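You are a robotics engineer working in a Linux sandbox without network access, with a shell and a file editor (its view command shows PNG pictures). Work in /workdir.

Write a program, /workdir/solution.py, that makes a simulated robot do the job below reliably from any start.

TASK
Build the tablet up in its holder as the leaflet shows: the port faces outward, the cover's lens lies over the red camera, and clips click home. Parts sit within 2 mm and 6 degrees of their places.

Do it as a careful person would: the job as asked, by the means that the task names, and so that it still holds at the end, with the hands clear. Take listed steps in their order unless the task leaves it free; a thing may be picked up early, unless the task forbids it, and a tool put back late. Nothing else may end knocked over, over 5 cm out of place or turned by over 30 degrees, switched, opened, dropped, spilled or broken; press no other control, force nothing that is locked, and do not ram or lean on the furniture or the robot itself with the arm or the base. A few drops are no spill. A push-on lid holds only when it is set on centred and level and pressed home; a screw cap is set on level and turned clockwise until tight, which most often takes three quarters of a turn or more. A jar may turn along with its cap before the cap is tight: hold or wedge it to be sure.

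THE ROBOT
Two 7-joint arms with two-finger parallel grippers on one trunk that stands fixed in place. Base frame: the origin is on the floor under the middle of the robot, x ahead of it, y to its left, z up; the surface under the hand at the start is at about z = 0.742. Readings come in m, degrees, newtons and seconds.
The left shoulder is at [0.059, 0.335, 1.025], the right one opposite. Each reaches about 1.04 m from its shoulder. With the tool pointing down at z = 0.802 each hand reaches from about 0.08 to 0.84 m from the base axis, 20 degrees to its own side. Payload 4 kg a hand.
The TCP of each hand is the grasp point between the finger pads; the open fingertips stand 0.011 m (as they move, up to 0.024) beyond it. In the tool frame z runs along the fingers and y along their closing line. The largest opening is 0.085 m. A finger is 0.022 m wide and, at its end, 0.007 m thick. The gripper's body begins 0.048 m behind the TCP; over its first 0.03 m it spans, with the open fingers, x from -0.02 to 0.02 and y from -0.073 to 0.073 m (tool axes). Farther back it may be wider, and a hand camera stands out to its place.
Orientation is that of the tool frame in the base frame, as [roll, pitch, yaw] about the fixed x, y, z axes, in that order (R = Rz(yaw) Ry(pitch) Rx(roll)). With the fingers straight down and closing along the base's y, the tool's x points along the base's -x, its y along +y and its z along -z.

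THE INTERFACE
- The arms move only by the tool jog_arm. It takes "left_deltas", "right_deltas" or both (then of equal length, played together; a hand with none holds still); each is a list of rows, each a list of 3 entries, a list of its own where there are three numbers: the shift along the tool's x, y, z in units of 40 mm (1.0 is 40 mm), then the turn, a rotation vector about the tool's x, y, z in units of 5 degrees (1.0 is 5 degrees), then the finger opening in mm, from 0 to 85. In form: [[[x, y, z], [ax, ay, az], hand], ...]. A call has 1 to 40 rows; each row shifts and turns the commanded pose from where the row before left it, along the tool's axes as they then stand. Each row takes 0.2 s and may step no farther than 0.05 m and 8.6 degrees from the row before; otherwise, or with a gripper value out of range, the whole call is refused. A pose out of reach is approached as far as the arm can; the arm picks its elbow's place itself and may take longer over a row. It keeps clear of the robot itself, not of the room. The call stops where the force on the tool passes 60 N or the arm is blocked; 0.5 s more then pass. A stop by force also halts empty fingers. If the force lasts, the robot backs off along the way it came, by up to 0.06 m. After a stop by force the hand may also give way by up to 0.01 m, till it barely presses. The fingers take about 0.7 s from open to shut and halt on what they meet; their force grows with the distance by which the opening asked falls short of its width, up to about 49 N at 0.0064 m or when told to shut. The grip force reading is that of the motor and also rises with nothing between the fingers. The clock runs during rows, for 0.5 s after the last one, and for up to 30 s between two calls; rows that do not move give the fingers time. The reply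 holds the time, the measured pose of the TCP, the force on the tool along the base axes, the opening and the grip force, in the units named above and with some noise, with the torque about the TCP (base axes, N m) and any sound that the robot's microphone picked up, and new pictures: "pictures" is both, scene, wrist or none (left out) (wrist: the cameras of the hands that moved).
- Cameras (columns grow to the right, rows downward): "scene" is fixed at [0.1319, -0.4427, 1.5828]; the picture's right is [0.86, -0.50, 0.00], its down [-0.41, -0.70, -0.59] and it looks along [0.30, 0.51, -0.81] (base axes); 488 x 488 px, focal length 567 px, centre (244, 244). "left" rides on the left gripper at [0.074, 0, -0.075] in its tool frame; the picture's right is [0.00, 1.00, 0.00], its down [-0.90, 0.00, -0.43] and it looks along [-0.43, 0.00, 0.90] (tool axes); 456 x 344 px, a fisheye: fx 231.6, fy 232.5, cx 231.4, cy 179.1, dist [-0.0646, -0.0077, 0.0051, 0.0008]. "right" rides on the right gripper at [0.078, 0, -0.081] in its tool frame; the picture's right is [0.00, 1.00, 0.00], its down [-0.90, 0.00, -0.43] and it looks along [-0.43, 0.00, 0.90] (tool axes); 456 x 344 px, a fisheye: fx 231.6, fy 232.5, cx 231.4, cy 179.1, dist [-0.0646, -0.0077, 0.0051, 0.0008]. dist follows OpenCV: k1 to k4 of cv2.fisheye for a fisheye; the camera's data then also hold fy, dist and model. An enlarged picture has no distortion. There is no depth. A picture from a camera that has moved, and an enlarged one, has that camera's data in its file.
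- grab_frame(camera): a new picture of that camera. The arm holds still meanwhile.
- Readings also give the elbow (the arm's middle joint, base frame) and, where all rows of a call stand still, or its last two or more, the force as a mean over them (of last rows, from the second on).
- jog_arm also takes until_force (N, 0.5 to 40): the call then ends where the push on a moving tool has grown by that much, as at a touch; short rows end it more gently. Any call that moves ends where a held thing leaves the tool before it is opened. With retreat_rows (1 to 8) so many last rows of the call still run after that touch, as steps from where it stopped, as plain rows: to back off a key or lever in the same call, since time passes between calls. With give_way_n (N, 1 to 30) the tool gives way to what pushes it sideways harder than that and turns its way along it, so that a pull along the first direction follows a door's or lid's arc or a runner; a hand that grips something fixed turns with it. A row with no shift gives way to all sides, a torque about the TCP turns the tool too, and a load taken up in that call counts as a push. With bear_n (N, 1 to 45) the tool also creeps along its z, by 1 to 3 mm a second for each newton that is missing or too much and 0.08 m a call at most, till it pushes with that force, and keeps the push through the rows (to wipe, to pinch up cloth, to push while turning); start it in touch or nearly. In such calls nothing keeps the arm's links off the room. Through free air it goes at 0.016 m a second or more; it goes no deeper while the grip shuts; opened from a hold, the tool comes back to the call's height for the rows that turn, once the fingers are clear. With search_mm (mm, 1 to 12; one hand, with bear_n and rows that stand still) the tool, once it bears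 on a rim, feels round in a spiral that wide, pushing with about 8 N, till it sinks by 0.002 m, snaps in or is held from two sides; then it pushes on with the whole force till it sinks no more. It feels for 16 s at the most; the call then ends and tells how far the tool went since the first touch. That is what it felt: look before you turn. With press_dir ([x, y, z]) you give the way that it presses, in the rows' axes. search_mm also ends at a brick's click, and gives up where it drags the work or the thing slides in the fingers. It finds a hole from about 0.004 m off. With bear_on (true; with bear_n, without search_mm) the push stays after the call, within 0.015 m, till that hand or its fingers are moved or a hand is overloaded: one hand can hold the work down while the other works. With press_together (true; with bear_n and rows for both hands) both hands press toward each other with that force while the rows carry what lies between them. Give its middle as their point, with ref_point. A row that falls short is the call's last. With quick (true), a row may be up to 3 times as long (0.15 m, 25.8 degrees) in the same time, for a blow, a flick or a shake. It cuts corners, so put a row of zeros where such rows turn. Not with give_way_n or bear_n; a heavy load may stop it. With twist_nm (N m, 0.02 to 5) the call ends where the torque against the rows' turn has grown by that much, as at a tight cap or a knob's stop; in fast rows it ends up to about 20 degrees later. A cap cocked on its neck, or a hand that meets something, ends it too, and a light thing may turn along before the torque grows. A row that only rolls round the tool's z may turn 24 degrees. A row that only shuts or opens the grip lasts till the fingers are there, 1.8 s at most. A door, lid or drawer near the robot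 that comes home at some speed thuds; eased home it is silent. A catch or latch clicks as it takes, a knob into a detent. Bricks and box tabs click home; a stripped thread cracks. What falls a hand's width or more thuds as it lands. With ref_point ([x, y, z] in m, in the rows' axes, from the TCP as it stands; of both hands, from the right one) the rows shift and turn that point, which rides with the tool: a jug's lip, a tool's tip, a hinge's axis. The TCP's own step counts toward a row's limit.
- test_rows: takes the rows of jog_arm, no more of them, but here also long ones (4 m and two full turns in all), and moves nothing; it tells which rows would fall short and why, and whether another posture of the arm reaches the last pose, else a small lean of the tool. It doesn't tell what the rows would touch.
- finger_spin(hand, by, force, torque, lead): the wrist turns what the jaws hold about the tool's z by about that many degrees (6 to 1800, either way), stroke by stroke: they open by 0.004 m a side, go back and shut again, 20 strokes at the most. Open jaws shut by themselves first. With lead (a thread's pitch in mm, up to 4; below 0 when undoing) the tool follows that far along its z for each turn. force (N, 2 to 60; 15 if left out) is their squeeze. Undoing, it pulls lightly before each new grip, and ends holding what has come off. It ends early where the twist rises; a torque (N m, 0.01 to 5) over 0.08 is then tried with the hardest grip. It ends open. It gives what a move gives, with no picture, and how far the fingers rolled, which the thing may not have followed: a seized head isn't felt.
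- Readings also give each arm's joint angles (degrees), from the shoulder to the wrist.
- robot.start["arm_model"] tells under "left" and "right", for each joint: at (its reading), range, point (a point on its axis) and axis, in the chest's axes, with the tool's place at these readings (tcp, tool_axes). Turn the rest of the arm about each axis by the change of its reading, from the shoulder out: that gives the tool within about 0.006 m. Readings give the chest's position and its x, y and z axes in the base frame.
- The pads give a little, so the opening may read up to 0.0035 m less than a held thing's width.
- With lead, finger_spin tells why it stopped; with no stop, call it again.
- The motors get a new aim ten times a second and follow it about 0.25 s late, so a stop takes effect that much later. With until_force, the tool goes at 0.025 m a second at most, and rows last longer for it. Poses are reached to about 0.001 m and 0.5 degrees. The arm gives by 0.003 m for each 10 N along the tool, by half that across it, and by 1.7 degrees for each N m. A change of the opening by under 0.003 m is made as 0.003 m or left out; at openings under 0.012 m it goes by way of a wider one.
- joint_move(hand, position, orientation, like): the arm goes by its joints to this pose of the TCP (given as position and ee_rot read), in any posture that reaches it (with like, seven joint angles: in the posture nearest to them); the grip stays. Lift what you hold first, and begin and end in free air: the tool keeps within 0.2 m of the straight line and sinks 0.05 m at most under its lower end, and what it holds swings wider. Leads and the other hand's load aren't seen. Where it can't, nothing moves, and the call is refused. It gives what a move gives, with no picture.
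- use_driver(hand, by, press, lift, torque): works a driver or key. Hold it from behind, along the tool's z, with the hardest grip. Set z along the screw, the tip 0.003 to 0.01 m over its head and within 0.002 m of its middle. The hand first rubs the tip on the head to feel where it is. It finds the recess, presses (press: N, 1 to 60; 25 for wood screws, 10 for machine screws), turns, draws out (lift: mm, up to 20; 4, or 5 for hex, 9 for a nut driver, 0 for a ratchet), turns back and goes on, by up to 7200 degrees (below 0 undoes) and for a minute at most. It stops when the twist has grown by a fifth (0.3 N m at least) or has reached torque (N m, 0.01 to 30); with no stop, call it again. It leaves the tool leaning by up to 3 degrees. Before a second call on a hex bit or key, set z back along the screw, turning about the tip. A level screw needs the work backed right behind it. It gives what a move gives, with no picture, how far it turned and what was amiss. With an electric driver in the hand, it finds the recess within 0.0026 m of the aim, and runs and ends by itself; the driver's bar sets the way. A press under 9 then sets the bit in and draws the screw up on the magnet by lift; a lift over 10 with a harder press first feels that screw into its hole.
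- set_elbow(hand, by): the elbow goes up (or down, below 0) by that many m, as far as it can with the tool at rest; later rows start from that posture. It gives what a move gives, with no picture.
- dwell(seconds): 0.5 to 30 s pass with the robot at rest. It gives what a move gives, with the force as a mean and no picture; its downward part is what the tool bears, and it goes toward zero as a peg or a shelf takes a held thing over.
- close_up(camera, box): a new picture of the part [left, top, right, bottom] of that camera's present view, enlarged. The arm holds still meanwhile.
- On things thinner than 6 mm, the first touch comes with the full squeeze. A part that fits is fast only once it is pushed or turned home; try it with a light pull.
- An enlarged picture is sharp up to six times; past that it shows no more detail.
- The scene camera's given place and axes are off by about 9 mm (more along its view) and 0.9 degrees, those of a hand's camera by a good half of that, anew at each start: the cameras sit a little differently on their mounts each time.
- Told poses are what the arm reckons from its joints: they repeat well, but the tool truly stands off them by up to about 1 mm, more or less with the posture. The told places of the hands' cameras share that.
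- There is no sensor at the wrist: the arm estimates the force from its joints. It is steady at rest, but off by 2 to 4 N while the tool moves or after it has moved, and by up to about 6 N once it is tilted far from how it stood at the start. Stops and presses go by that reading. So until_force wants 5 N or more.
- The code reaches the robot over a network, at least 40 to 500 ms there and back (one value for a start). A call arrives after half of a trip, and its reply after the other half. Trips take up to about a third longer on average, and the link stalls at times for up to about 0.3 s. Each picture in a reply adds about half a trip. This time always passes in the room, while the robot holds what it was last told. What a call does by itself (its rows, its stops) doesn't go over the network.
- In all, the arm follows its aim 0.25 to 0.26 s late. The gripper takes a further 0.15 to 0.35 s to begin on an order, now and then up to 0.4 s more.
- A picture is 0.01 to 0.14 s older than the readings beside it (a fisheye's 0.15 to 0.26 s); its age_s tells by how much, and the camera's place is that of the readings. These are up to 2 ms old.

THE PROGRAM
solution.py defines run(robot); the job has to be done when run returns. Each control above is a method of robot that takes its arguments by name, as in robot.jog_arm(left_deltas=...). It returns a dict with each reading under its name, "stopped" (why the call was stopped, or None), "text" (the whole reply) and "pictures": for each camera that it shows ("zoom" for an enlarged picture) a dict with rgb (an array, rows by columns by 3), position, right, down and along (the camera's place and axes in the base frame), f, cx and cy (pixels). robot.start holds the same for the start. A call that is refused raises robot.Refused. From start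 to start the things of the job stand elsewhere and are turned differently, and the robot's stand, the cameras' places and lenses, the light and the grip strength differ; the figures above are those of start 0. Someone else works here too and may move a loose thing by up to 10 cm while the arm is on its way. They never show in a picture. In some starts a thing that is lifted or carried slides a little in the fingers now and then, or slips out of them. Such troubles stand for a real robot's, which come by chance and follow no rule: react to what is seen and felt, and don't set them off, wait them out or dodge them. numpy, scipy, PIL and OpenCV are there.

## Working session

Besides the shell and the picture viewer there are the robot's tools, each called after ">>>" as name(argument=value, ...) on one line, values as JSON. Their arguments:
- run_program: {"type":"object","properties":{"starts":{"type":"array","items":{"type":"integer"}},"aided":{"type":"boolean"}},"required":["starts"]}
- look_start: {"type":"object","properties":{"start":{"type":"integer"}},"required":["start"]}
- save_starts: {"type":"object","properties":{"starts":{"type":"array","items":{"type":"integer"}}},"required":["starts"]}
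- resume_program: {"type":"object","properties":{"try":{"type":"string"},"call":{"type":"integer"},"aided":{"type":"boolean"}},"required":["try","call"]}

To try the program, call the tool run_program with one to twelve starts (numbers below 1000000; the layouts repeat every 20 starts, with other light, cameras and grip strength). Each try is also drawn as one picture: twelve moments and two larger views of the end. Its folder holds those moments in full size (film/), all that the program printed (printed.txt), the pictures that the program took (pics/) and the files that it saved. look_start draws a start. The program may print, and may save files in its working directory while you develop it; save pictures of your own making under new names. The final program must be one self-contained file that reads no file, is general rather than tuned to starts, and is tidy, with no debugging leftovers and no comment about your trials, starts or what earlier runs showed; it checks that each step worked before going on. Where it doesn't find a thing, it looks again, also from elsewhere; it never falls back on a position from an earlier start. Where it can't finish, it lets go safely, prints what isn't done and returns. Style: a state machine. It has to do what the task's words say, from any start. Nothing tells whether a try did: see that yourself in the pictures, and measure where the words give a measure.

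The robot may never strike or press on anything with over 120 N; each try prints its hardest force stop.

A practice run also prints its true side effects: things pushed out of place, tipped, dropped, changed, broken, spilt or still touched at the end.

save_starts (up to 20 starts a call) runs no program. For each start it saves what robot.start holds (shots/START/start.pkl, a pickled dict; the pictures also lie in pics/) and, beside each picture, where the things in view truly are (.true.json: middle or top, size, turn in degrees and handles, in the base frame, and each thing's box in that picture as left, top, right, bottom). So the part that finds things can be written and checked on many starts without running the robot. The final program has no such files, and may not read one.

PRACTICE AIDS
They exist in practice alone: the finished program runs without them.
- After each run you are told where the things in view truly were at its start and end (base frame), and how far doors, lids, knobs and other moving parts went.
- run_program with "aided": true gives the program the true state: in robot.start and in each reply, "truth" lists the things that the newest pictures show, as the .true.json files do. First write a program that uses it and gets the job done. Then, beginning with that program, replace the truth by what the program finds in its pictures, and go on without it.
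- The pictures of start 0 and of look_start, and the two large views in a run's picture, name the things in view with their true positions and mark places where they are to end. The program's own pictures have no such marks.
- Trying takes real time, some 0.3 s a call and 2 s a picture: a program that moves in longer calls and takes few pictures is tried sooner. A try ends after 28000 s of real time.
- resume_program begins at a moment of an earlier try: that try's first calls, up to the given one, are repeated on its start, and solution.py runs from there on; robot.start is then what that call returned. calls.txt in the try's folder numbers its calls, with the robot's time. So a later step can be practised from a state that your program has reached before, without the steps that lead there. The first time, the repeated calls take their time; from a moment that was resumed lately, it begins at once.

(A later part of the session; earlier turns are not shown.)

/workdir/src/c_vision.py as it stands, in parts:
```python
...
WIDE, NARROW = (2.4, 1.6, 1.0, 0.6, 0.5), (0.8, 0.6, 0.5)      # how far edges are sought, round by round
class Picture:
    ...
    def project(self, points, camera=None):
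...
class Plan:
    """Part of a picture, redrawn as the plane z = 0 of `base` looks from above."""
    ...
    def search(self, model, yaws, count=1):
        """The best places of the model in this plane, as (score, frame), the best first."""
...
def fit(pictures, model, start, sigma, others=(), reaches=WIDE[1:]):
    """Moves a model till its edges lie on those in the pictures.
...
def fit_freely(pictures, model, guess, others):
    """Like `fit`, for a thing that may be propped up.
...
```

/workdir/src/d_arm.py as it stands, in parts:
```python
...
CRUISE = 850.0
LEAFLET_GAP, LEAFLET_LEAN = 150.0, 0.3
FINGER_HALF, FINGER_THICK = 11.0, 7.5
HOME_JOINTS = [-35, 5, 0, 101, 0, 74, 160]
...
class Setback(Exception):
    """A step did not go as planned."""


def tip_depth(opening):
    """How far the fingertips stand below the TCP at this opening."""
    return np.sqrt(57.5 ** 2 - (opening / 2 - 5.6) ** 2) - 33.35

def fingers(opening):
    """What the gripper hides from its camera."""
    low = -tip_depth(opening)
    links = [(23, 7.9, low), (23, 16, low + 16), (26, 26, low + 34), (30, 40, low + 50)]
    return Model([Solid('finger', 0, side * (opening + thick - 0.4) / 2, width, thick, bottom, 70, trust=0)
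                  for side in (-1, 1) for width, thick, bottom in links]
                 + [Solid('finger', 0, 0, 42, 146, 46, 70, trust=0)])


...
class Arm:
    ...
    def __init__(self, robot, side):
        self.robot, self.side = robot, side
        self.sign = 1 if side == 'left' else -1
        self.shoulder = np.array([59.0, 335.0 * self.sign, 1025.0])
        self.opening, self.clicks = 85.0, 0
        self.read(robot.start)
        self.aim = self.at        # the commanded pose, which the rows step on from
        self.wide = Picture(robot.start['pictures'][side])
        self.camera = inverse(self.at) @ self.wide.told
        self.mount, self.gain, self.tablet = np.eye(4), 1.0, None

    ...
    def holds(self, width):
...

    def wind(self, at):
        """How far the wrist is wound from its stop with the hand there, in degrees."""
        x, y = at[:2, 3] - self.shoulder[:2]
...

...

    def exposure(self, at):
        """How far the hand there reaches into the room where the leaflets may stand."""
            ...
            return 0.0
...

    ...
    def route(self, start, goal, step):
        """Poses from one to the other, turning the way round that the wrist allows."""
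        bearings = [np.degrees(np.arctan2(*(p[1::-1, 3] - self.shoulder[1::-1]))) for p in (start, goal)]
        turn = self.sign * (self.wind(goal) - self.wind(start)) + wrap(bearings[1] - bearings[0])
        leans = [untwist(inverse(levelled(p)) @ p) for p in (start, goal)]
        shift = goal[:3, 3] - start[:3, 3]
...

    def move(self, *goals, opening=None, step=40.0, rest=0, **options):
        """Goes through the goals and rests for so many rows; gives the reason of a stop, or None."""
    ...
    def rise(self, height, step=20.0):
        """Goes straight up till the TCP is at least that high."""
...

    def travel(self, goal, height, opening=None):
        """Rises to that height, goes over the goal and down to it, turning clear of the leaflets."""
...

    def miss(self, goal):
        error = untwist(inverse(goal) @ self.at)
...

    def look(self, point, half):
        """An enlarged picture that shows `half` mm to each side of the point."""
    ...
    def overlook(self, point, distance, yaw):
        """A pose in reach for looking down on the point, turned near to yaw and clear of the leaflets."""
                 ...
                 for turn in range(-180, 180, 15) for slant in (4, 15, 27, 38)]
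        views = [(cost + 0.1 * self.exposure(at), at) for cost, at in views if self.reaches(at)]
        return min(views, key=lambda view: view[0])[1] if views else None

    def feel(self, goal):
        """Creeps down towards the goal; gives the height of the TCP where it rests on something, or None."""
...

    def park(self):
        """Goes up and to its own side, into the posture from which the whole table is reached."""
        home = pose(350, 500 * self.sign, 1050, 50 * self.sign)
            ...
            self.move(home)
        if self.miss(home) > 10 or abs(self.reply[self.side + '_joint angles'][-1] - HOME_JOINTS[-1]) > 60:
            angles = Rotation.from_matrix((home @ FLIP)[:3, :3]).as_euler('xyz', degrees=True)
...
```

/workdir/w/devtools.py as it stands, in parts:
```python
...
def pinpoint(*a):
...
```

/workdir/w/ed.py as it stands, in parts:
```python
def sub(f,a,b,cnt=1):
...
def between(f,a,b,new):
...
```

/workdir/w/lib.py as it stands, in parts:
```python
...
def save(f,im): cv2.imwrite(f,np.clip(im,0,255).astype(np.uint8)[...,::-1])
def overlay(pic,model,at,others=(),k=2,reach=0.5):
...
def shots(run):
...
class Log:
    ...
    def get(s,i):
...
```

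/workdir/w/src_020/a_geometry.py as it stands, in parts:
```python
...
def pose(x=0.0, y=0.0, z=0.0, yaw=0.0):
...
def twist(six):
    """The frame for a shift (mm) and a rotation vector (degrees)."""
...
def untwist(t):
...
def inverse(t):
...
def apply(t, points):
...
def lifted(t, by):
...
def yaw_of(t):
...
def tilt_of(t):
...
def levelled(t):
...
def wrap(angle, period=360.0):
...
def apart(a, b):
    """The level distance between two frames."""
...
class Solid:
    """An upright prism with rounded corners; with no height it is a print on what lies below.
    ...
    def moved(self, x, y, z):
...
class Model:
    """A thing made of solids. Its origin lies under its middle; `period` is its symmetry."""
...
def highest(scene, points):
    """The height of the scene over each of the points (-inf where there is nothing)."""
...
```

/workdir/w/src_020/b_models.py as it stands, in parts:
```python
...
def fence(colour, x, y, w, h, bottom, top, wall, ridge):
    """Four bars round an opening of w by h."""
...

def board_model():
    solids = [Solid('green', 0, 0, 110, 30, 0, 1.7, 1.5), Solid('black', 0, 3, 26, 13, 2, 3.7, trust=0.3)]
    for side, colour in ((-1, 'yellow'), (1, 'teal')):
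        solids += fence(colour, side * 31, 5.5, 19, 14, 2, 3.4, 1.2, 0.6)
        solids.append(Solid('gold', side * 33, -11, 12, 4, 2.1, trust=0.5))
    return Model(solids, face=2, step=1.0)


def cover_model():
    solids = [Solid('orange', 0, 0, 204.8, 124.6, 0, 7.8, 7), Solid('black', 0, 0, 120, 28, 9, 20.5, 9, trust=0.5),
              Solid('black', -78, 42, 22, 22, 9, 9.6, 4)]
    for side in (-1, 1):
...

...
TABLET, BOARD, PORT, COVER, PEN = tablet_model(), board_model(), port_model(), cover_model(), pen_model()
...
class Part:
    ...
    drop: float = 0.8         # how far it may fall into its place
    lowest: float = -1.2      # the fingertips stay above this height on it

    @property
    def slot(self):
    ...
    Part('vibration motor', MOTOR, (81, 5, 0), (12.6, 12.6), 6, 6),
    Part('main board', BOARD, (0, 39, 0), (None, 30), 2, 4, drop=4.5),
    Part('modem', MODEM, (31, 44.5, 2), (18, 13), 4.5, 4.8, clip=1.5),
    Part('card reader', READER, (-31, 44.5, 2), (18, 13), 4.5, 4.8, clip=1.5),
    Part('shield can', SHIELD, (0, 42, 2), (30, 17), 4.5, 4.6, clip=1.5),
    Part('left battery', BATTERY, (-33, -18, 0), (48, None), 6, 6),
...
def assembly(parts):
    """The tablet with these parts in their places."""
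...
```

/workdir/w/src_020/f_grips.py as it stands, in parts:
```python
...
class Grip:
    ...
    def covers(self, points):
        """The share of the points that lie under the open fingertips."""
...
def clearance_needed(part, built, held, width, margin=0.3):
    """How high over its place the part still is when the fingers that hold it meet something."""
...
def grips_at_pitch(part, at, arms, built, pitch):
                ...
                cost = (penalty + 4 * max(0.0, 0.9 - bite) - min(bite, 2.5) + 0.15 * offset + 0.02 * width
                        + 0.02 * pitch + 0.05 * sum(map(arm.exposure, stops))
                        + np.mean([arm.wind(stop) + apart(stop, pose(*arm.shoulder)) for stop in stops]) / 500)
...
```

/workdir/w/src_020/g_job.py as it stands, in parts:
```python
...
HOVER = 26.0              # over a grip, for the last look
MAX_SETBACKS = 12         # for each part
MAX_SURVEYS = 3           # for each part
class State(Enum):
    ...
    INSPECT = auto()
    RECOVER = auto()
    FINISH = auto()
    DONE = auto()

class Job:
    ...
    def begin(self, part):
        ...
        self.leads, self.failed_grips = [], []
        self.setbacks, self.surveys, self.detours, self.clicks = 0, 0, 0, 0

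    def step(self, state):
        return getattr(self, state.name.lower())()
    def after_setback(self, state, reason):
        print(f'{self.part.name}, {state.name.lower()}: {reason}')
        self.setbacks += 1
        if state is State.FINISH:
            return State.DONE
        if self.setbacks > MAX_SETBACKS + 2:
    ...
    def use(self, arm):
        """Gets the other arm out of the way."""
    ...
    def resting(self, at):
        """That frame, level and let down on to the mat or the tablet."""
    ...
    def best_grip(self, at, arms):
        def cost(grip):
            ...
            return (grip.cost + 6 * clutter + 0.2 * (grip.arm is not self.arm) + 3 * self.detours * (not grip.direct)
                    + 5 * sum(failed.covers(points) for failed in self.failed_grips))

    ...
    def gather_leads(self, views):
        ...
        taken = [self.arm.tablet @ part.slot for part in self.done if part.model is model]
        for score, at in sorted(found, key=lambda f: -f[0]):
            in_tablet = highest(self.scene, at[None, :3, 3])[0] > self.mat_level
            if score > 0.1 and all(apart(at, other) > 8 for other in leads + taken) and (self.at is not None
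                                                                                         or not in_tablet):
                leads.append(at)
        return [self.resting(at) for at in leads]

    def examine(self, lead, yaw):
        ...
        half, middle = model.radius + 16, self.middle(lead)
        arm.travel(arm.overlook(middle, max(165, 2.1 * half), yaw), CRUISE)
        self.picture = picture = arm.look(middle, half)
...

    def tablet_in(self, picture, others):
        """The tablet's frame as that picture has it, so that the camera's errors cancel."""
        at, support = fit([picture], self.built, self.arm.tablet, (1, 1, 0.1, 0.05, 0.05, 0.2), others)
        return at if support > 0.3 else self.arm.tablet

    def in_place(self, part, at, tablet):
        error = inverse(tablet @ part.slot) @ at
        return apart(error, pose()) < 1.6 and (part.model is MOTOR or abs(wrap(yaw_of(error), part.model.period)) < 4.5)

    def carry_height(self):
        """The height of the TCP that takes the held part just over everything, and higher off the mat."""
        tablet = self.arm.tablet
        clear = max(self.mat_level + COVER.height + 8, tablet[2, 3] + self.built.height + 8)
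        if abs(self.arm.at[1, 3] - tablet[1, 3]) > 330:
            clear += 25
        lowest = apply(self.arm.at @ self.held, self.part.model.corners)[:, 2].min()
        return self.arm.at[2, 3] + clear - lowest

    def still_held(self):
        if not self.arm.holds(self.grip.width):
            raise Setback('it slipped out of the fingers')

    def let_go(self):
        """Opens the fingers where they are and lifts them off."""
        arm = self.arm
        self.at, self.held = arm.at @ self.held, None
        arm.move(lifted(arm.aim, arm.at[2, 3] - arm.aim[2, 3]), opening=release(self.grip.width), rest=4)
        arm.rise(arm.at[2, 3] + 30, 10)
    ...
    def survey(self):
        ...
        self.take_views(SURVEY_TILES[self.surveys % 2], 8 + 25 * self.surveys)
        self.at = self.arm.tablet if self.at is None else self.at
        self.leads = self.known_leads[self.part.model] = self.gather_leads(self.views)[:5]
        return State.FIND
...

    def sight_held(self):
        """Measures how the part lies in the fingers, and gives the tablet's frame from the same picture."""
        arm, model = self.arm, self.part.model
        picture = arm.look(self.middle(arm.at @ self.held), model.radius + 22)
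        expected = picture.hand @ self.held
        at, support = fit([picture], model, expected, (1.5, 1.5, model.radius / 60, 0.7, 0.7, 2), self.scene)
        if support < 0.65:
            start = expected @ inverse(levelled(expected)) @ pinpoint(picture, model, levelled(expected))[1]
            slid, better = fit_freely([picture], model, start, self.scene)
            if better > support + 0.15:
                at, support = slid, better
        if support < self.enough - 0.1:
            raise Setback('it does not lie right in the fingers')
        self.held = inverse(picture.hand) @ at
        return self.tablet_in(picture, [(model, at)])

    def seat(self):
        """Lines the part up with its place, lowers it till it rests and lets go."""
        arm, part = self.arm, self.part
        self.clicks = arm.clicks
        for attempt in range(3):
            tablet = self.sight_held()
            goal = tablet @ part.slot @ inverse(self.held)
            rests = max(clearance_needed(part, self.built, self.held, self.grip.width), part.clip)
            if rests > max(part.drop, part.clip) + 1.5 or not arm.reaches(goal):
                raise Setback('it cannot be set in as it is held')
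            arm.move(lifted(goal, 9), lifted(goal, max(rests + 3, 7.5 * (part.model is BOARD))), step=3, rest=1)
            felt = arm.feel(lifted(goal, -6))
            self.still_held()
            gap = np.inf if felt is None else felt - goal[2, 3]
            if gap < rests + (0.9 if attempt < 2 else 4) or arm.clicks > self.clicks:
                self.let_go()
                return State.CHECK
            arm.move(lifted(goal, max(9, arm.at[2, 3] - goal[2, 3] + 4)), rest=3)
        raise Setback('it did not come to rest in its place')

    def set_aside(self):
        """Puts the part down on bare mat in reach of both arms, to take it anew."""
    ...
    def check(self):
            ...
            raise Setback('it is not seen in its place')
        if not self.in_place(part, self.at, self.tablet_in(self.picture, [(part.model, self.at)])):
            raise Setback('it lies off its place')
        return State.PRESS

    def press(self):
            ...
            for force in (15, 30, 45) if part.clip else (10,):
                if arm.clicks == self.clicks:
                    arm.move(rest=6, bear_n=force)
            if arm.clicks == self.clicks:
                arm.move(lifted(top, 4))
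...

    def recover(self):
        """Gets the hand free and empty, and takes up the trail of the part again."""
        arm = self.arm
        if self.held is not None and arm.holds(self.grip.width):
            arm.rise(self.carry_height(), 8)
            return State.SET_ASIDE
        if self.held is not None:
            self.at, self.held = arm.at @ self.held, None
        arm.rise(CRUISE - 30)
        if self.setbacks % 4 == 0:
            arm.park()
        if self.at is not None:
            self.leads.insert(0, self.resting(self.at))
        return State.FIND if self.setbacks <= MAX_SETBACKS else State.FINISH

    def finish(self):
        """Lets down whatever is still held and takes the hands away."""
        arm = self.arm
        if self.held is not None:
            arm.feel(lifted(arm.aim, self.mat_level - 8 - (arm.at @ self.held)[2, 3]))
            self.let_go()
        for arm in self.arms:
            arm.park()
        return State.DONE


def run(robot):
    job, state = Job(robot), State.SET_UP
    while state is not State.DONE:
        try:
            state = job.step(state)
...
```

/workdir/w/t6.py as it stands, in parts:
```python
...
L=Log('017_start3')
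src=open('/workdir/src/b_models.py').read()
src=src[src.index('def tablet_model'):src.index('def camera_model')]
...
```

```bash
cd /workdir && cat > w/e5.py <<'EOF'
import sys; sys.path.insert(0,'w')
from ed import *
# models
between('b_models.py','def board_model():','def cover_model():','''def board_model():
    solids = [Solid('green', 0, 0, 110, 30, 0, 1.7), Solid('black', 0, 3.1, 26.2, 13, 2, 3.7, trust=0.3)]
    for side, colour in ((-1, 'yellow'), (1, 'teal')):
        solids += fence(colour, side * 31, 5.5, 19.3, 14.1, 2, 3.4, 1.2, 0.6)
        solids.append(Solid('gold', side * 33, -11, 12, 4, 2.1, trust=0.5))
    marks = [('white', 16.5, -1.7, 7, 4.2), ('white', 16.5, -6.1, 7.6, 3.2), ('yellow', -25.5, -5.6, 12.3, 5.2),
             ('black', 1.9, -11.5, 3, 2.2)]
    return Model(solids + [Solid(*mark, 2, trust=0.5) for mark in marks], face=2, step=1.0)


''')
sub('b_models.py',"""    lowest: float = -1.2      # the fingertips stay above this height on it
""","""    lowest: float = -1.2      # the fingertips stay above this height on it
    host: Model = None        # the loose part that bears its socket
""")
sub('b_models.py',"(0, 39, 0), (None, 30)","(0, 39.5, 0), (None, 30)")
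sub('b_models.py',"(31, 44.5, 2), (18, 13), 4.5, 4.8, clip=1.5)","(31, 45, 2), (18, 13), 4.5, 4.8, clip=1.5, host=BOARD)")
sub('b_models.py',"(-31, 44.5, 2), (18, 13), 4.5, 4.8, clip=1.5)","(-31, 45, 2), (18, 13), 4.5, 4.8, clip=1.5, host=BOARD)")
sub('b_models.py',"(0, 42, 2), (30, 17), 4.5, 4.6, clip=1.5)","(0, 42.5, 2), (30, 17), 4.5, 4.6, clip=1.5, host=BOARD)")
# arm
sub('d_arm.py',"42, 146, 46, 70","42, 146, 54, 70")
between('d_arm.py','    def wind(self, at):','    def exposure(self, at):','''    def wrist(self, at):
        """Where the wrist is from the shoulder with the hand there."""
        return apply(at, (0, 0, 310)) - self.shoulder

    def bearing(self, at):
        x, y, _ = self.wrist(at)
        return np.degrees(np.arctan2(y, x))

    def wind(self, at):
        """How far the wrist is wound from its stop, in degrees."""
        return (self.sign * (yaw_of(at) - self.bearing(at)) + 25) % 360 - 25

    def reaches(self, at):
        across = self.sign * at[1, 3] + 0.9 * (at[0, 3] - 250) + 20
        return FOLDED < np.linalg.norm(self.wrist(at)) < STRETCHED and across > 0 and 3 < self.wind(at) < 325

    def doubt(self, at):
        """How often the arm has fallen short of poses like that one."""
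        return sum(apart(at, goal) < 50 and np.linalg.norm(untwist(inverse(goal) @ at)[3:]) < 20 for goal in self.missed)

''')
sub('d_arm.py',"""        bearings = [np.degrees(np.arctan2(*(p[1::-1, 3] - self.shoulder[1::-1]))) for p in (start, goal)]
        turn = self.sign * (self.wind(goal) - self.wind(start)) + wrap(bearings[1] - bearings[0])
""","""        turn = self.sign * (self.wind(goal) - self.wind(start)) + wrap(self.bearing(goal) - self.bearing(start))
""")
sub('d_arm.py',"FINGER_HALF, FINGER_THICK","FOLDED, STRETCHED = 262.0, 724.0      # the wrist's least and greatest distance from the shoulder\nFINGER_HALF, FINGER_THICK")
sub('d_arm.py',"self.opening, self.clicks = 85.0, 0","self.opening, self.clicks, self.missed = 85.0, 0, []")
between('d_arm.py','    def travel(self, goal','    def miss(self, goal):','''    def detour(self, start, goal):
        """Poses between two that keep the hand clear of the leaflets and the wrist clear of the shoulder."""
        route = self.route(start, goal, 40)
        if max(map(self.exposure, route)) > max(self.exposure(start), self.exposure(goal)) + 1:
            return [pose(min(0.0, self.tablet[0, 3] + 50 - at[0, 3])) @ at for at in (start, goal)]
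        closest = min(route, key=lambda at: np.linalg.norm(self.wrist(at)))
        wrist = self.wrist(closest)
        lack = FOLDED - np.linalg.norm(wrist)
        return [pose(*(wrist[:2] * (1.3 * lack + 20) / np.linalg.norm(wrist[:2]))) @ closest] if lack > 0 else []

    def travel(self, goal, height, opening=None):
        """Rises to that height, goes over the goal and down to it."""
        if goal is None:
            raise Setback(f'the {self.side} arm does not reach that far')
        legs = []
        if apart(self.aim, goal) > 25 or abs(self.wind(goal) - self.wind(self.aim)) > 20:
            legs = [lifted(at, max(0.0, height - at[2, 3])) for at in (self.aim, goal)]
            legs[1:1] = self.detour(*legs)
        stopped = self.move(*legs, goal, opening=opening, rest=3)
        if not stopped and self.miss(goal) > 2:
            self.aim = self.at
            stopped = self.move(*legs[-1:] * (apart(self.at, goal) > 25), goal, rest=3)
        if stopped or self.miss(goal) > 4:
            self.aim = self.at
            self.missed.append(goal)
            raise Shortfall(f'the {self.side} arm did not get there ({stopped or "out of reach"})')
        self.aim = goal @ twist(0.3 * untwist(inverse(goal) @ self.at))

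''')
sub('d_arm.py','''    """A step did not go as planned."""
''','''    """A step did not go as planned."""


class Shortfall(Setback):
    """An arm did not get where it was sent."""
''')
sub('d_arm.py',"views = [(cost + 0.1 * self.exposure(at), at)","views = [(cost + 0.1 * self.exposure(at) + self.doubt(at), at)")
sub('d_arm.py','''    def park(self):
        """Goes up and to its own side, into the posture from which the whole table is reached."""''','''    def park(self, unwind=False):
        """Goes up and to its own side, into the posture from which the whole table is reached."""''')
sub('d_arm.py',"if self.miss(home) > 10 or abs(","if unwind or self.miss(home) > 10 or abs(")
# grips
sub('f_grips.py',"+ 0.02 * pitch + 0.05 * sum(map(arm.exposure, stops))","+ 0.02 * pitch + 0.05 * sum(map(arm.exposure, stops)) + 2 * sum(map(arm.doubt, stops))")
# job
sub('g_job.py',"""        self.setbacks += 1
        if state is State.FINISH:""","""        self.setbacks += 1
        self.cramped = isinstance(reason, Shortfall)
        if state is State.FINISH:""")
sub('g_job.py',"""        self.setbacks, self.surveys, self.detours, self.clicks = 0, 0, 0, 0
""","""        self.setbacks, self.surveys, self.detours, self.clicks = 0, 0, 0, 0
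        self.cramped, self.tablet_lost = False, False
""")
sub('g_job.py',"""                    + 5 * sum(failed.covers(points) for failed in self.failed_grips))""",
"""                    + sum(5 * failed.covers(points) - min(grip.bite, 3) for failed in self.failed_grips))""")
sub('g_job.py',"""        for score, at in sorted(found, key=lambda f: -f[0]):
            in_tablet = highest(self.scene, at[None, :3, 3])[0] > self.mat_level
            if score > 0.1 and all(apart(at, other) > 8 for other in leads + taken) and (self.at is not None
                                                                                         or not in_tablet):
                leads.append(at)
""","""        anywhere = self.at is not None or self.surveys > 0
        for score, at in sorted(found, key=lambda f: -f[0]):
            off_tablet = highest(self.scene, at[None, :3, 3])[0] < self.mat_level
            if score > 0.1 and (anywhere or off_tablet) and all(apart(at, other) > 8 for other in leads + taken):
                leads.append(at)
""")
sub('g_job.py',"""        self.at = self.arm.tablet if self.at is None else self.at
""","")
sub('g_job.py',"max(165, 2.1 * half), yaw), CRUISE)","max(165, 2.1 * half), yaw), CRUISE, opening=85)")
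between('g_job.py','    def tablet_in(self','    def in_place(','''    def tablet_in(self, picture, others):
        """The tablet's frame as that picture has it, so that the camera's errors cancel."""
        at, support = fit([picture], self.built, self.arm.tablet, (1, 1, 0.1, 0.05, 0.05, 0.2), others)
        self.tablet_lost = support < 0.3
        return self.arm.tablet if self.tablet_lost else at

    def socket_in(self, picture, tablet, others):
        """The part's place in that picture; one on a loose host goes by the host."""
        host = next((part for part in self.done if part.model is self.part.host), None)
        if host is not None:
            rest = assembly([part for part in self.done if part is not host])
            at, support = fit([picture], host.model, tablet @ host.slot, (0.8, 0.8, 0.1, 0.05, 0.05, 0.4),
                              [(rest, tablet), *others])
            if support > 0.5:
                tablet = at @ inverse(host.slot)
        return tablet @ self.part.slot

    def follow_tablet(self, seen, share):
        """Moves both arms' notion of the tablet by that share towards where it was seen."""
        shift = inverse(self.arm.tablet) @ seen
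        for arm in self.arms:
            arm.tablet = arm.tablet @ pose(*(share * shift[:2, 3]), 0, share * yaw_of(shift))

''')
sub('g_job.py','''    def let_go(self):
        """Opens the fingers where they are and lifts them off."""
        arm = self.arm
        self.at, self.held = arm.at @ self.held, None
''','''    def let_go(self, height=0.0):
        """Opens the fingers, with the TCP at least that high, and lifts them off."""
        arm = self.arm
        if arm.at[2, 3] < height - 0.3:
            arm.move(lifted(arm.aim, height - arm.aim[2, 3]))
        self.at, self.held = arm.at @ self.held, None
''')
between('g_job.py','    def sight_held(self):','    def set_aside(self):','''    def sight_held(self):
        """Measures how the part lies in the fingers, and gives its place from the same picture."""
        arm, model = self.arm, self.part.model
        picture = arm.look(self.middle(arm.at @ self.held), model.radius + 22)
        expected = picture.hand @ self.held
        at, support = fit([picture], model, expected, (1.5, 1.5, model.radius / 60, 0.7, 0.7, 2), self.scene)
        if support < 0.65:
            shift = pinpoint(picture, model, levelled(expected))[1] @ inverse(levelled(expected))
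            slid, better = fit_freely([picture], model, shift @ expected, self.scene)
            if better > support + 0.15:
                at, support = slid, better
        if support < self.enough - 0.1:
            raise Setback('it does not lie right in the fingers')
        self.held = inverse(picture.hand) @ at
        return self.socket_in(picture, self.tablet_in(picture, [(model, at)]), [(model, at)])

    def seat(self):
        """Lines the part up with its place and lowers it till it rests, or till the fingers are about to."""
        arm, part = self.arm, self.part
        self.clicks = arm.clicks
        for attempt in range(3):
            goal = self.sight_held() @ inverse(self.held)
            clear = clearance_needed(part, self.built, self.held, self.grip.width) + 0.5
            rests = max(clear, part.clip)
            if rests > max(part.drop, part.clip) + 2 or not arm.reaches(goal):
                raise Setback('it cannot be set in as it is held')
            arm.move(lifted(goal, 9), lifted(goal, max(rests + 3, 7.5 * (part.model is BOARD))), step=3, rest=1)
            arm.feel(lifted(goal, clear if clear > part.clip + 1.5 else -6))
            self.still_held()
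            if arm.at[2, 3] - goal[2, 3] < rests + (0.9 if attempt < 2 else 4) or arm.clicks > self.clicks:
                self.let_go(goal[2, 3] + clear if arm.clicks == self.clicks else 0.0)
                return State.CHECK
            arm.move(lifted(goal, max(9, arm.at[2, 3] - goal[2, 3] + 4)), rest=3)
        raise Setback('it did not come to rest in its place')

''')
sub('g_job.py',"""        if not self.in_place(part, self.at, self.tablet_in(self.picture, [(part.model, self.at)])):
            raise Setback('it lies off its place')
""","""        tablet = self.tablet_in(self.picture, [(part.model, self.at)])
        self.follow_tablet(tablet, 0.4)
        if not self.in_place(part, self.at, tablet):
            raise Setback('it lies off its place')
""")
sub('g_job.py',"""            if arm.clicks == self.clicks:
                arm.move(lifted(top, 4))
""","""            if arm.clicks == self.clicks and part.clip:
                arm.move(lifted(arm.aim, -HARDEST_PUSH * GIVE), step=1.5, rest=3)
            if arm.clicks == self.clicks:
                arm.move(lifted(top, 4), step=5)
""")
sub('g_job.py',"MAX_SETBACKS = 12 ","HARDEST_PUSH = 52.0       # N\nGIVE = 0.3                # of the arm, mm for each N\nMAX_SETBACKS = 12 ")
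between('g_job.py','    def recover(self):','    def finish(self):','''    def recover(self):
        """Gets the hand free and empty, and takes up the trail of the part again."""
        arm = self.arm
        if self.held is not None and not arm.holds(self.grip.width):
            self.at, self.held = arm.at @ self.held, None
        arm.rise(CRUISE - 30 if self.held is None else self.carry_height(), 8)
        if self.cramped:
            arm.park(unwind=True)
        if self.held is not None:
            return State.SET_ASIDE
        if self.at is not None:
            self.leads.insert(0, self.resting(self.at))
        if self.setbacks > MAX_SETBACKS:
            return State.FINISH
        return State.RELOCATE if self.tablet_lost or self.setbacks % 3 == 0 else State.FIND

    def relocate(self):
        """Sees whether the tablet itself has moved."""
        self.tablet_lost = False
        arm = self.use(min(self.arms, key=lambda a: apart(a.tablet, pose(*a.shoulder))))
        middle = arm.tablet[:3, 3]
        arm.travel(arm.overlook(middle, 330, 45 * arm.sign), CRUISE, opening=85)
        picture = arm.look(middle, 220)
        _, rough = Plan(picture, arm.tablet, 220, 0.5).search(self.built, range(-30, 31, 2))[0]
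        at, support = fit([picture], self.built, rough, (3, 3, 0.1, 0.05, 0.05, 2), reaches=WIDE)
        if support > 0.45 and (apart(at, arm.tablet) > 1.5 or abs(yaw_of(inverse(arm.tablet) @ at)) > 1):
            self.follow_tablet(at, 1.0)
        return State.FIND

''')
sub('g_job.py',"    RECOVER = auto()\n","    RECOVER = auto()\n    RELOCATE = auto()\n")
EOF
python3 w/e5.py && w/mk.sh w/devtools.py && cat > w/t11.py <<'EOF'
# regression of logged fits with the present code
from lib import *
import sys
for run in sys.argv[2:]:
    L=Log(run)
    for i,h in enumerate(L.shots):
        if not (isinstance(h['model'],str) and h['model'] in sys.argv[1].split(',')) and sys.argv[1]!='all': continue
        if h['tag'].startswith('SET_UP') or not isinstance(h['model'],str): continue
        P,m,at,o=L.get(i); t=time.time()
        if h['tag'].split()[0] in('FIND','APPROACH','CHECK'): a,q=fit_freely(P,m,h['start'],o)
        elif h['tag'].startswith('SEAT'): a,q=fit(P,m,h['start'],(1.5,1.5,m.radius/60,.7,.7,2),o)
        else: a,q=fit(P,m,h['start'],(1.5,1.5,.1,1,1,3),o)
        print(run[-6:],i,h['tag'],h['model'],'q %.2f'%q,'z %.1f tilt %.1f'%(a[2,3],tilt_of(a)),'vs old',untwist(inverse(at)@a),'%.1fs'%(time.time()-t))
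EOF
cd w && python3 t11.py BOARD,PORT,PEN,SHIELD 020_start3 020_start4 | cut -c1-150
```

```text
start3 47 FIND port board PORT q 0.83 z 742.1 tilt 0.2 vs old [ 0.07  0.04  0.   -0.06  0.26 -0.16] 0.1s
start3 48 APPROACH port board PORT q 0.79 z 741.4 tilt 0.3 vs old [ 0.04  0.03 -0.08 -0.1   0.22 -0.02] 0.1s
start3 49 APPROACH port board PORT q 0.67 z 742.3 tilt 0.3 vs old [ 0.09  0.04  0.    1.51  2.17 -0.27] 0.4s
start3 50 APPROACH port board PORT q 0.67 z 741.7 tilt 0.1 vs old [ 0.11  0.03 -0.17 -0.12 -1.46 -0.1 ] 0.4s
start3 51 SEAT port board PORT q 0.80 z 766.0 tilt 1.2 vs old [ 0.01  0.02 -0.02  0.01  0.05 -0.04] 0.0s
start3 53 CHECK port board PORT q 0.74 z 754.0 tilt 0.1 vs old [-0.11  2.    0.01  0.04  0.16 -0.17] 0.1s
start3 54 FIND port board PORT q 0.64 z 754.0 tilt 0.1 vs old [-0.17  1.2   0.04  0.08  0.01  0.11] 0.1s
start3 55 FIND port board PORT q 0.73 z 754.0 tilt 0.0 vs old [-0.1   2.03  0.    0.03  0.04 -0.17] 0.1s
start3 56 FIND port board PORT q 0.53 z 754.0 tilt 0.1 vs old [-0.17  0.61  0.03 -0.09 -0.25 -0.09] 0.1s
start3 57 APPROACH port board PORT q 0.57 z 754.3 tilt 0.3 vs old [-0.03 -0.01 -0.07 -0.04 -0.12  0.02] 0.7s
start3 58 APPROACH port board PORT q 0.58 z 753.9 tilt 0.1 vs old [-0.07  0.21 -0.32 -0.03  0.12 -0.24] 0.7s
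start3 59 FIND port board PORT q 0.60 z 754.0 tilt 0.1 vs old [-0.26  0.72 -0.01  0.   -0.3  -1.99] 0.1s
start3 60 APPROACH port board PORT q 0.54 z 753.7 tilt 0.3 vs old [ 0.06  0.42  0.34  2.08 -1.61  0.73] 0.7s
start3 61 SEAT port board PORT q 0.82 z 765.9 tilt 0.2 vs old [ 0.01  0.02  0.01 -0.05  0.   -0.02] 0.1s
start3 63 CHECK port board PORT q 0.71 z 754.0 tilt 0.2 vs old [-0.02 -0.01  0.01 -0.02 -0.14  0.01] 0.1s
start3 71 FIND main board BOARD q 0.77 z 749.4 tilt 0.7 vs old [ 0.01  0.01 -0.   -0.34  0.02  0.  ] 0.7s
start3 72 APPROACH main board BOARD q 0.76 z 749.5 tilt 0.4 vs old [ 0.04  0.    0.05 -0.01  0.09 -0.  ] 1.2s
start3 73 SEAT main board BOARD q 0.60 z 766.2 tilt 0.6 vs old [-0.27  0.05  0.32  0.01 -0.08  0.06] 0.1s
start3 74 SEAT main board BOARD q 0.60 z 766.2 tilt 0.6 vs old [-0.3   0.07  0.39 -0.78  0.04  0.07] 0.1s
start3 76 CHECK main board BOARD q 0.66 z 755.4 tilt 1.5 vs old [ 0.03  0.07  0.66  0.08  0.8  -0.09] 1.1s
start3 90 FIND shield can SHIELD q 0.72 z 742.1 tilt 0.2 vs old [-0.03  0.    0.02 -0.02  0.1   0.05] 0.1s
start3 91 APPROACH shield can SHIELD q 0.86 z 741.6 tilt 0.4 vs old [-0.01 -0.   -0.01 -0.07  0.06  0.03] 0.0s
start3 92 SEAT shield can SHIELD q 0.96 z 767.6 tilt 0.3 vs old [-0.04  0.06  0.06  0.1   0.04  0.09] 0.0s
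start3 94 CHECK shield can SHIELD q 0.94 z 755.9 tilt 0.1 vs old [-0.01  0.    0.01 -0.    0.04 -0.03] 0.0s
start3 133 INSPECT right bridge PORT q 0.68 z 754.0 tilt 0.3 vs old [ 0.05 -0.01  0.03  0.19 -0.18 -0.22] 0.1s
start3 135 INSPECT right bridge BOARD q 0.76 z 754.1 tilt 2.7 vs old [ 0.03  0.03  0.02 -0.13  0.18  0.03] 0.1s
start3 138 INSPECT right bridge SHIELD q 0.72 z 755.9 tilt 0.8 vs old [-0.06 -0.    0.02  0.2   1.12  0.42] 0.0s
start3 149 FIND pen PEN q 0.51 z 740.4 tilt 3.0 vs old [-0.05  0.04  0.15  0.48 -0.46  0.04] 0.2s
start3 150 APPROACH pen PEN q 0.46 z 740.4 tilt 1.6 vs old [ 0.01  0.1  -0.04  1.73 -0.01  0.01] 0.4s
start3 151 SEAT pen PEN q 0.65 z 778.3 tilt 1.4 vs old [ 0.02 -0.01  0.02  0.05 -0.03  0.03] 0.1s
start3 152 SEAT pen PEN q 0.64 z 778.4 tilt 1.5 vs old [-2.12  0.14 -3.47  0.54  2.77 -0.01] 0.1s
start3 154 CHECK pen PEN q 0.50 z 767.4 tilt 4.6 vs old [-0.01 -0.04 -0.06 -0.54 -0.17 -0.  ] 0.5s
start4 47 FIND port board PORT q 0.82 z 742.1 tilt 0.0 vs old [-0.    0.04  0.02  0.05 -0.03  0.23] 0.1s
start4 48 APPROACH port board PORT q 0.66 z 741.6 tilt 0.1 vs old [ 0.02  0.03 -0.02  0.07  0.13  0.11] 0.4s
start4 49 SEAT port board PORT q 0.87 z 765.4 tilt 0.7 vs old [-0.02  0.04 -0.05  0.02  0.12  0.14] 0.1s
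start4 51 CHECK port board PORT q 0.72 z 754.0 tilt 0.3 vs old [-0.14 -0.57  0.09 -0.12 -0.11 -0.04] 0.1s
start4 60 FIND main board BOARD q 0.70 z 743.3 tilt 1.1 vs old [ 0.11  0.02  0.43  0.26 -0.31  0.02] 0.7s
start4 61 APPROACH main board BOARD q 0.69 z 743.2 tilt 1.1 vs old [ 0.04 -0.01 -0.09  0.26  0.18  0.  ] 1.2s
start4 62 APPROACH main board BOARD q 0.64 z 742.4 tilt 0.4 vs old [-0.01  0.    0.01  0.03 -0.04  0.01] 1.2s
start4 63 APPROACH main board BOARD q 0.67 z 743.2 tilt 0.8 vs old [ 0.   -0.01 -0.06  0.17  0.07  0.  ] 1.2s
start4 64 SEAT main board BOARD q 0.68 z 766.8 tilt 0.8 vs old [ 0.05 -0.   -0.12  0.05  0.2   0.01] 0.1s
start4 65 SEAT main board BOARD q 0.68 z 766.8 tilt 0.8 vs old [ 0.19  0.02 -0.55  0.57  0.89  0.05] 0.1s
start4 67 CHECK main board BOARD q 0.59 z 761.3 tilt 2.6 vs old [-0.04  0.02  0.06 -0.03 -0.15 -0.04] 1.1s
start4 69 FIND main board BOARD q 0.57 z 761.3 tilt 3.0 vs old [-0.07  0.    0.08 -0.11 -0.3  -0.01] 1.2s
start4 70 APPROACH main board BOARD q 0.56 z 761.2 tilt 3.0 vs old [-0.03  0.    0.04 -0.17 -0.13  0.01] 2.2s
start4 71 FIND main board BOARD q 0.73 z 743.1 tilt 1.3 vs old [ 0.16  0.02  0.36  0.33 -0.07  0.01] 0.7s
start4 72 APPROACH main board BOARD q 0.66 z 742.7 tilt 0.3 vs old [-0.05  0.    0.11  0.03 -0.18  0.02] 1.3s
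start4 73 APPROACH main board BOARD q 0.70 z 743.0 tilt 0.6 vs old [-0.05  0.01  0.42  0.09 -0.57  0.01] 1.3s
start4 74 SEAT main board BOARD q 0.53 z 766.2 tilt 0.3 vs old [-0.04 -0.01 -0.02 -0.11 -0.09  0.06] 0.1s
start4 75 SEAT main board BOARD q 0.52 z 766.2 tilt 0.2 vs old [ 0.25 -0.14 -1.2   0.2   1.72 -0.13] 0.1s
start4 77 SEAT main board BOARD q 0.57 z 768.7 tilt 0.5 vs old [-0.02 -0.07 -0.48 -0.05  0.48 -0.06] 0.1s
start4 78 SEAT main board BOARD q 0.57 z 768.7 tilt 0.5 vs old [-0.04 -0.09 -0.62 -0.26  0.61 -0.08] 0.1s
start4 80 SEAT main board BOARD q 0.57 z 768.2 tilt 1.0 vs old [-0.04 -0.11 -0.64 -0.08  0.65 -0.13] 0.1s
start4 81 SEAT main board BOARD q 0.57 z 768.2 tilt 1.0 vs old [-0.07 -0.11 -0.55 -1.81  0.52 -0.1 ] 0.1s
start4 83 FIND main board BOARD q 0.71 z 743.3 tilt 1.2 vs old [ 0.19  0.03  0.41  0.3  -0.   -0.01] 0.7s
start4 84 APPROACH main board BOARD q 0.64 z 742.5 tilt 0.2 vs old [-0.07 -0.    0.09  0.04 -0.2   0.01] 1.2s
start4 85 APPROACH main board BOARD q 0.69 z 743.3 tilt 0.9 vs old [-0.05  0.    0.23  0.2  -0.37  0.01] 1.2s
start4 86 SEAT main board BOARD q 0.51 z 766.9 tilt 0.2 vs old [-0.01 -0.    0.04 -0.03 -0.07  0.02] 0.1s
start4 87 SEAT main board BOARD q 0.51 z 766.9 tilt 0.2 vs old [-0.02 -0.02 -0.16 -0.04  0.14 -0.  ] 0.1s
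start4 89 SEAT main board BOARD q 0.48 z 768.8 tilt 0.6 vs old [ 0.08 -0.05 -0.06  0.03  0.17  0.02] 0.1s
start4 90 SEAT main board BOARD q 0.48 z 768.8 tilt 0.6 vs old [ 0.06 -0.04 -0.15 -1.85  0.28  0.01] 0.1s
start4 92 SEAT main board BOARD q 0.47 z 768.7 tilt 0.8 vs old [ 0.12 -0.04 -0.04  0.04  0.21  0.03] 0.1s
start4 93 SEAT main board BOARD q 0.46 z 768.7 tilt 0.8 vs old [ 0.11  0.01  0.2  -1.43 -0.02  0.07] 0.1s
start4 95 FIND main board BOARD q 0.72 z 743.1 tilt 1.2 vs old [ 0.07 -0.01 -0.32  0.04  0.54 -0.02] 0.7s
start4 96 APPROACH main board BOARD q 0.72 z 742.8 tilt 0.5 vs old [-0.04 -0.01  0.19  0.16 -0.25 -0.02] 1.3s
start4 97 APPROACH main board BOARD q 0.71 z 743.2 tilt 0.6 vs old [-0.06 -0.    0.13  0.07 -0.32  0.01] 1.2s
start4 98 SEAT main board BOARD q 0.49 z 767.6 tilt 0.2 vs old [ 0.09 -0.01  0.01 -0.05  0.1  -0.02] 0.1s
start4 99 SEAT main board BOARD q 0.48 z 767.5 tilt 0.2 vs old [ 0.06 -0.06 -0.46 -0.22  0.6  -0.07] 0.1s
start4 101 SEAT main board BOARD q 0.53 z 768.1 tilt 0.8 vs old [-0.02 -0.02 -0.07  0.01  0.03 -0.  ] 0.1s
start4 102 SEAT main board BOARD q 0.53 z 768.1 tilt 0.8 vs old [-0.02  0.    0.06 -2.44 -0.08  0.04] 0.1s
start4 104 SEAT main board BOARD q 0.52 z 768.3 tilt 1.0 vs old [ 0.02 -0.02 -0.11 -0.05  0.12 -0.01] 0.1s
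start4 105 SEAT main board BOARD q 0.52 z 768.3 tilt 1.0 vs old [-0.05  0.02  0.19 -1.57 -0.34  0.08] 0.1s
start4 107 FIND main board BOARD q 0.72 z 743.4 tilt 1.1 vs old [ 0.09  0.03  0.56  0.18 -0.44  0.01] 0.7s
start4 108 APPROACH main board BOARD q 0.65 z 743.4 tilt 1.1 vs old [-0.01 -0.05  0.57  0.47 -0.67 -0.01] 1.3s
start4 109 SEAT main board BOARD q 0.46 z 767.0 tilt 0.3 vs old [ 0.05 -0.02 -0.05 -0.03  0.08  0.  ] 0.1s
start4 110 SEAT main board BOARD q 0.45 z 767.0 tilt 0.3 vs old [ 0.05 -0.07 -0.52  0.24  0.64 -0.07] 0.1s
start4 112 SEAT main board BOARD q 0.51 z 768.6 tilt 1.0 vs old [-0.06 -0.09 -0.38  0.06  0.32 -0.1 ] 0.1s
start4 113 SEAT main board BOARD q 0.52 z 768.4 tilt 1.1 vs old [-0.05 -0.13 -0.63 -2.75  0.65 -0.14] 0.1s
start4 115 SEAT main board BOARD q 0.47 z 768.7 tilt 0.6 vs old [ 0.02 -0.04 -0.1  -0.02  0.12 -0.02] 0.1s
start4 116 SEAT main board BOARD q 0.47 z 768.7 tilt 0.6 vs old [ 0.02 -0.08 -0.41 -1.99  0.55 -0.06] 0.1s
start4 118 FIND main board BOARD q 0.74 z 743.2 tilt 1.0 vs old [ 0.16  0.01  0.29  0.43  0.12 -0.01] 0.7s
start4 119 APPROACH main board BOARD q 0.64 z 742.2 tilt 0.3 vs old [-0.07 -0.    0.08  0.09 -0.19  0.02] 1.2s
start4 120 APPROACH main board BOARD q 0.56 z 742.5 tilt 0.4 vs old [-0.09  0.02  0.16 -0.1  -0.37  0.03] 1.3s
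start4 121 SEAT main board BOARD q 0.51 z 765.8 tilt 0.2 vs old [-0.02  0.02  0.17 -0.04 -0.23  0.04] 0.1s
start4 122 SEAT main board BOARD q 0.50 z 765.8 tilt 0.1 vs old [-0.02  0.01  0.03 -0.01 -0.09  0.02] 0.1s
start4 124 SEAT main board BOARD q 0.50 z 767.7 tilt 0.8 vs old [-0.04 -0.04 -0.05  0.1   0.15 -0.02] 0.1s
start4 125 SEAT main board BOARD q 0.50 z 767.7 tilt 0.8 vs old [-0.06 -0.12 -0.42 -6.15  0.1   0.  ] 0.1s
start4 127 SEAT main board BOARD q 0.53 z 767.2 tilt 1.2 vs old [-0.05 -0.08 -0.27  0.01  0.29 -0.02] 0.1s
start4 128 SEAT main board BOARD q 0.53 z 767.2 tilt 1.2 vs old [-0.09 -0.16 -0.47 -5.65  0.54 -0.05] 0.1s
start4 130 FIND main board BOARD q 0.72 z 743.7 tilt 1.4 vs old [ 0.11 -0.02 -0.48  0.12  0.67 -0.03] 0.7s
start4 131 APPROACH main board BOARD q 0.68 z 742.6 tilt 0.6 vs old [ 0.05 -0.01 -0.1  -0.14  0.11  0.01] 1.3s
start4 132 APPROACH main board BOARD q 0.72 z 743.6 tilt 1.0 vs old [ 0.03 -0.02 -0.46  0.3   0.57 -0.02] 1.3s
start4 133 APPROACH main board BOARD q 0.67 z 742.7 tilt 0.5 vs old [ 0.02 -0.   -0.05 -0.17  0.03  0.01] 1.4s
start4 134 FIND main board BOARD q 0.73 z 743.5 tilt 1.1 vs old [-0.16 -0.03 -0.67  0.3   0.42 -0.02] 0.8s
start4 135 APPROACH main board BOARD q 0.66 z 742.5 tilt 0.2 vs old [ 0.17 -0.01 -0.33  0.07  0.55 -0.01] 1.3s
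start4 136 APPROACH main board BOARD q 0.67 z 743.3 tilt 0.5 vs old [ 0.05  0.02  0.43  0.1  -0.4   0.02] 1.3s
start4 137 SEAT main board BOARD q 0.59 z 766.1 tilt 0.2 vs old [ 0.01 -0.01 -0.17 -0.22  0.12 -0.01] 0.1s
start4 138 SEAT main board BOARD q 0.59 z 766.1 tilt 0.2 vs old [-0.03 -0.04 -0.35 -1.05  0.3  -0.03] 0.1s
start4 140 SEAT main board BOARD q 0.57 z 768.2 tilt 0.6 vs old [-0.03 -0.07 -0.37 -0.03  0.27 -0.08] 0.1s
start4 141 SEAT main board BOARD q 0.57 z 768.2 tilt 0.6 vs old [-0.12 -0.13 -0.74 -2.05  0.88 -0.14] 0.1s
start4 143 SEAT main board BOARD q 0.54 z 768.8 tilt 0.4 vs old [ 0.   -0.04 -0.21 -0.14  0.11  0.02] 0.1s
start4 144 SEAT main board BOARD q 0.54 z 768.8 tilt 0.4 vs old [-0.02 -0.07 -0.27 -1.73  0.3  -0.01] 0.1s
```

```bash
cd /workdir/w && cat > t12.py <<'EOF'
from lib import *
L=Log('020_start3'); ims=[]
for i in (71,76,73):
    P,m,at,o=L.get(i); h=L.shots[i]
    a,q=fit_freely(P,m,h['start'],o) if i!=73 else fit(P,m,h['start'],(1.5,1.5,m.radius/60,.7,.7,2),o)
    im=overlay(P[-1],m,a,o,k=3)
    px=P[-1].project(apply(a,m.corners))*3; x0,y0=np.maximum(px.min(0)-40,0).astype(int); x1,y1=(px.max(0)+40).astype(int)
    im=im[y0:y1,x0:x1]
    if im.shape[0]>im.shape[1]: im=np.rot90(im)
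    print(im.shape,q); ims.append(cv2.resize(im,(1300,int(1300*im.shape[0]/im.shape[1]))))
save('a.png',np.vstack(ims))
EOF
python3 t12.py; grep -i "board" truth.txt | head -5
```

```text
(324, 918, 3) 0.7661418460205114
(315, 878, 3) 0.6621243370654095
(274, 585, 3) 0.6042858440025425
charging port board [0.374, -0.031, 0.745] [0.018, 0.024, 0.006] 85.0 0 [0.742, 0.748] {}
tablet main board [0.463, -0.172, 0.751] [0.11, 0.03, 0.004] -92.0 24 [0.742, 0.76] {}
charging port board [0.357, -0.063, 0.745] [0.018, 0.024, 0.006] -171.0 0 [0.742, 0.748] {}
tablet main board [0.519, -0.26, 0.748] [0.11, 0.03, 0.004] -63.0 3 [0.742, 0.753] {}
charging port board [0.447, 0.125, 0.745] [0.018, 0.024, 0.006] -113.0 0 [0.742, 0.748] {}
```

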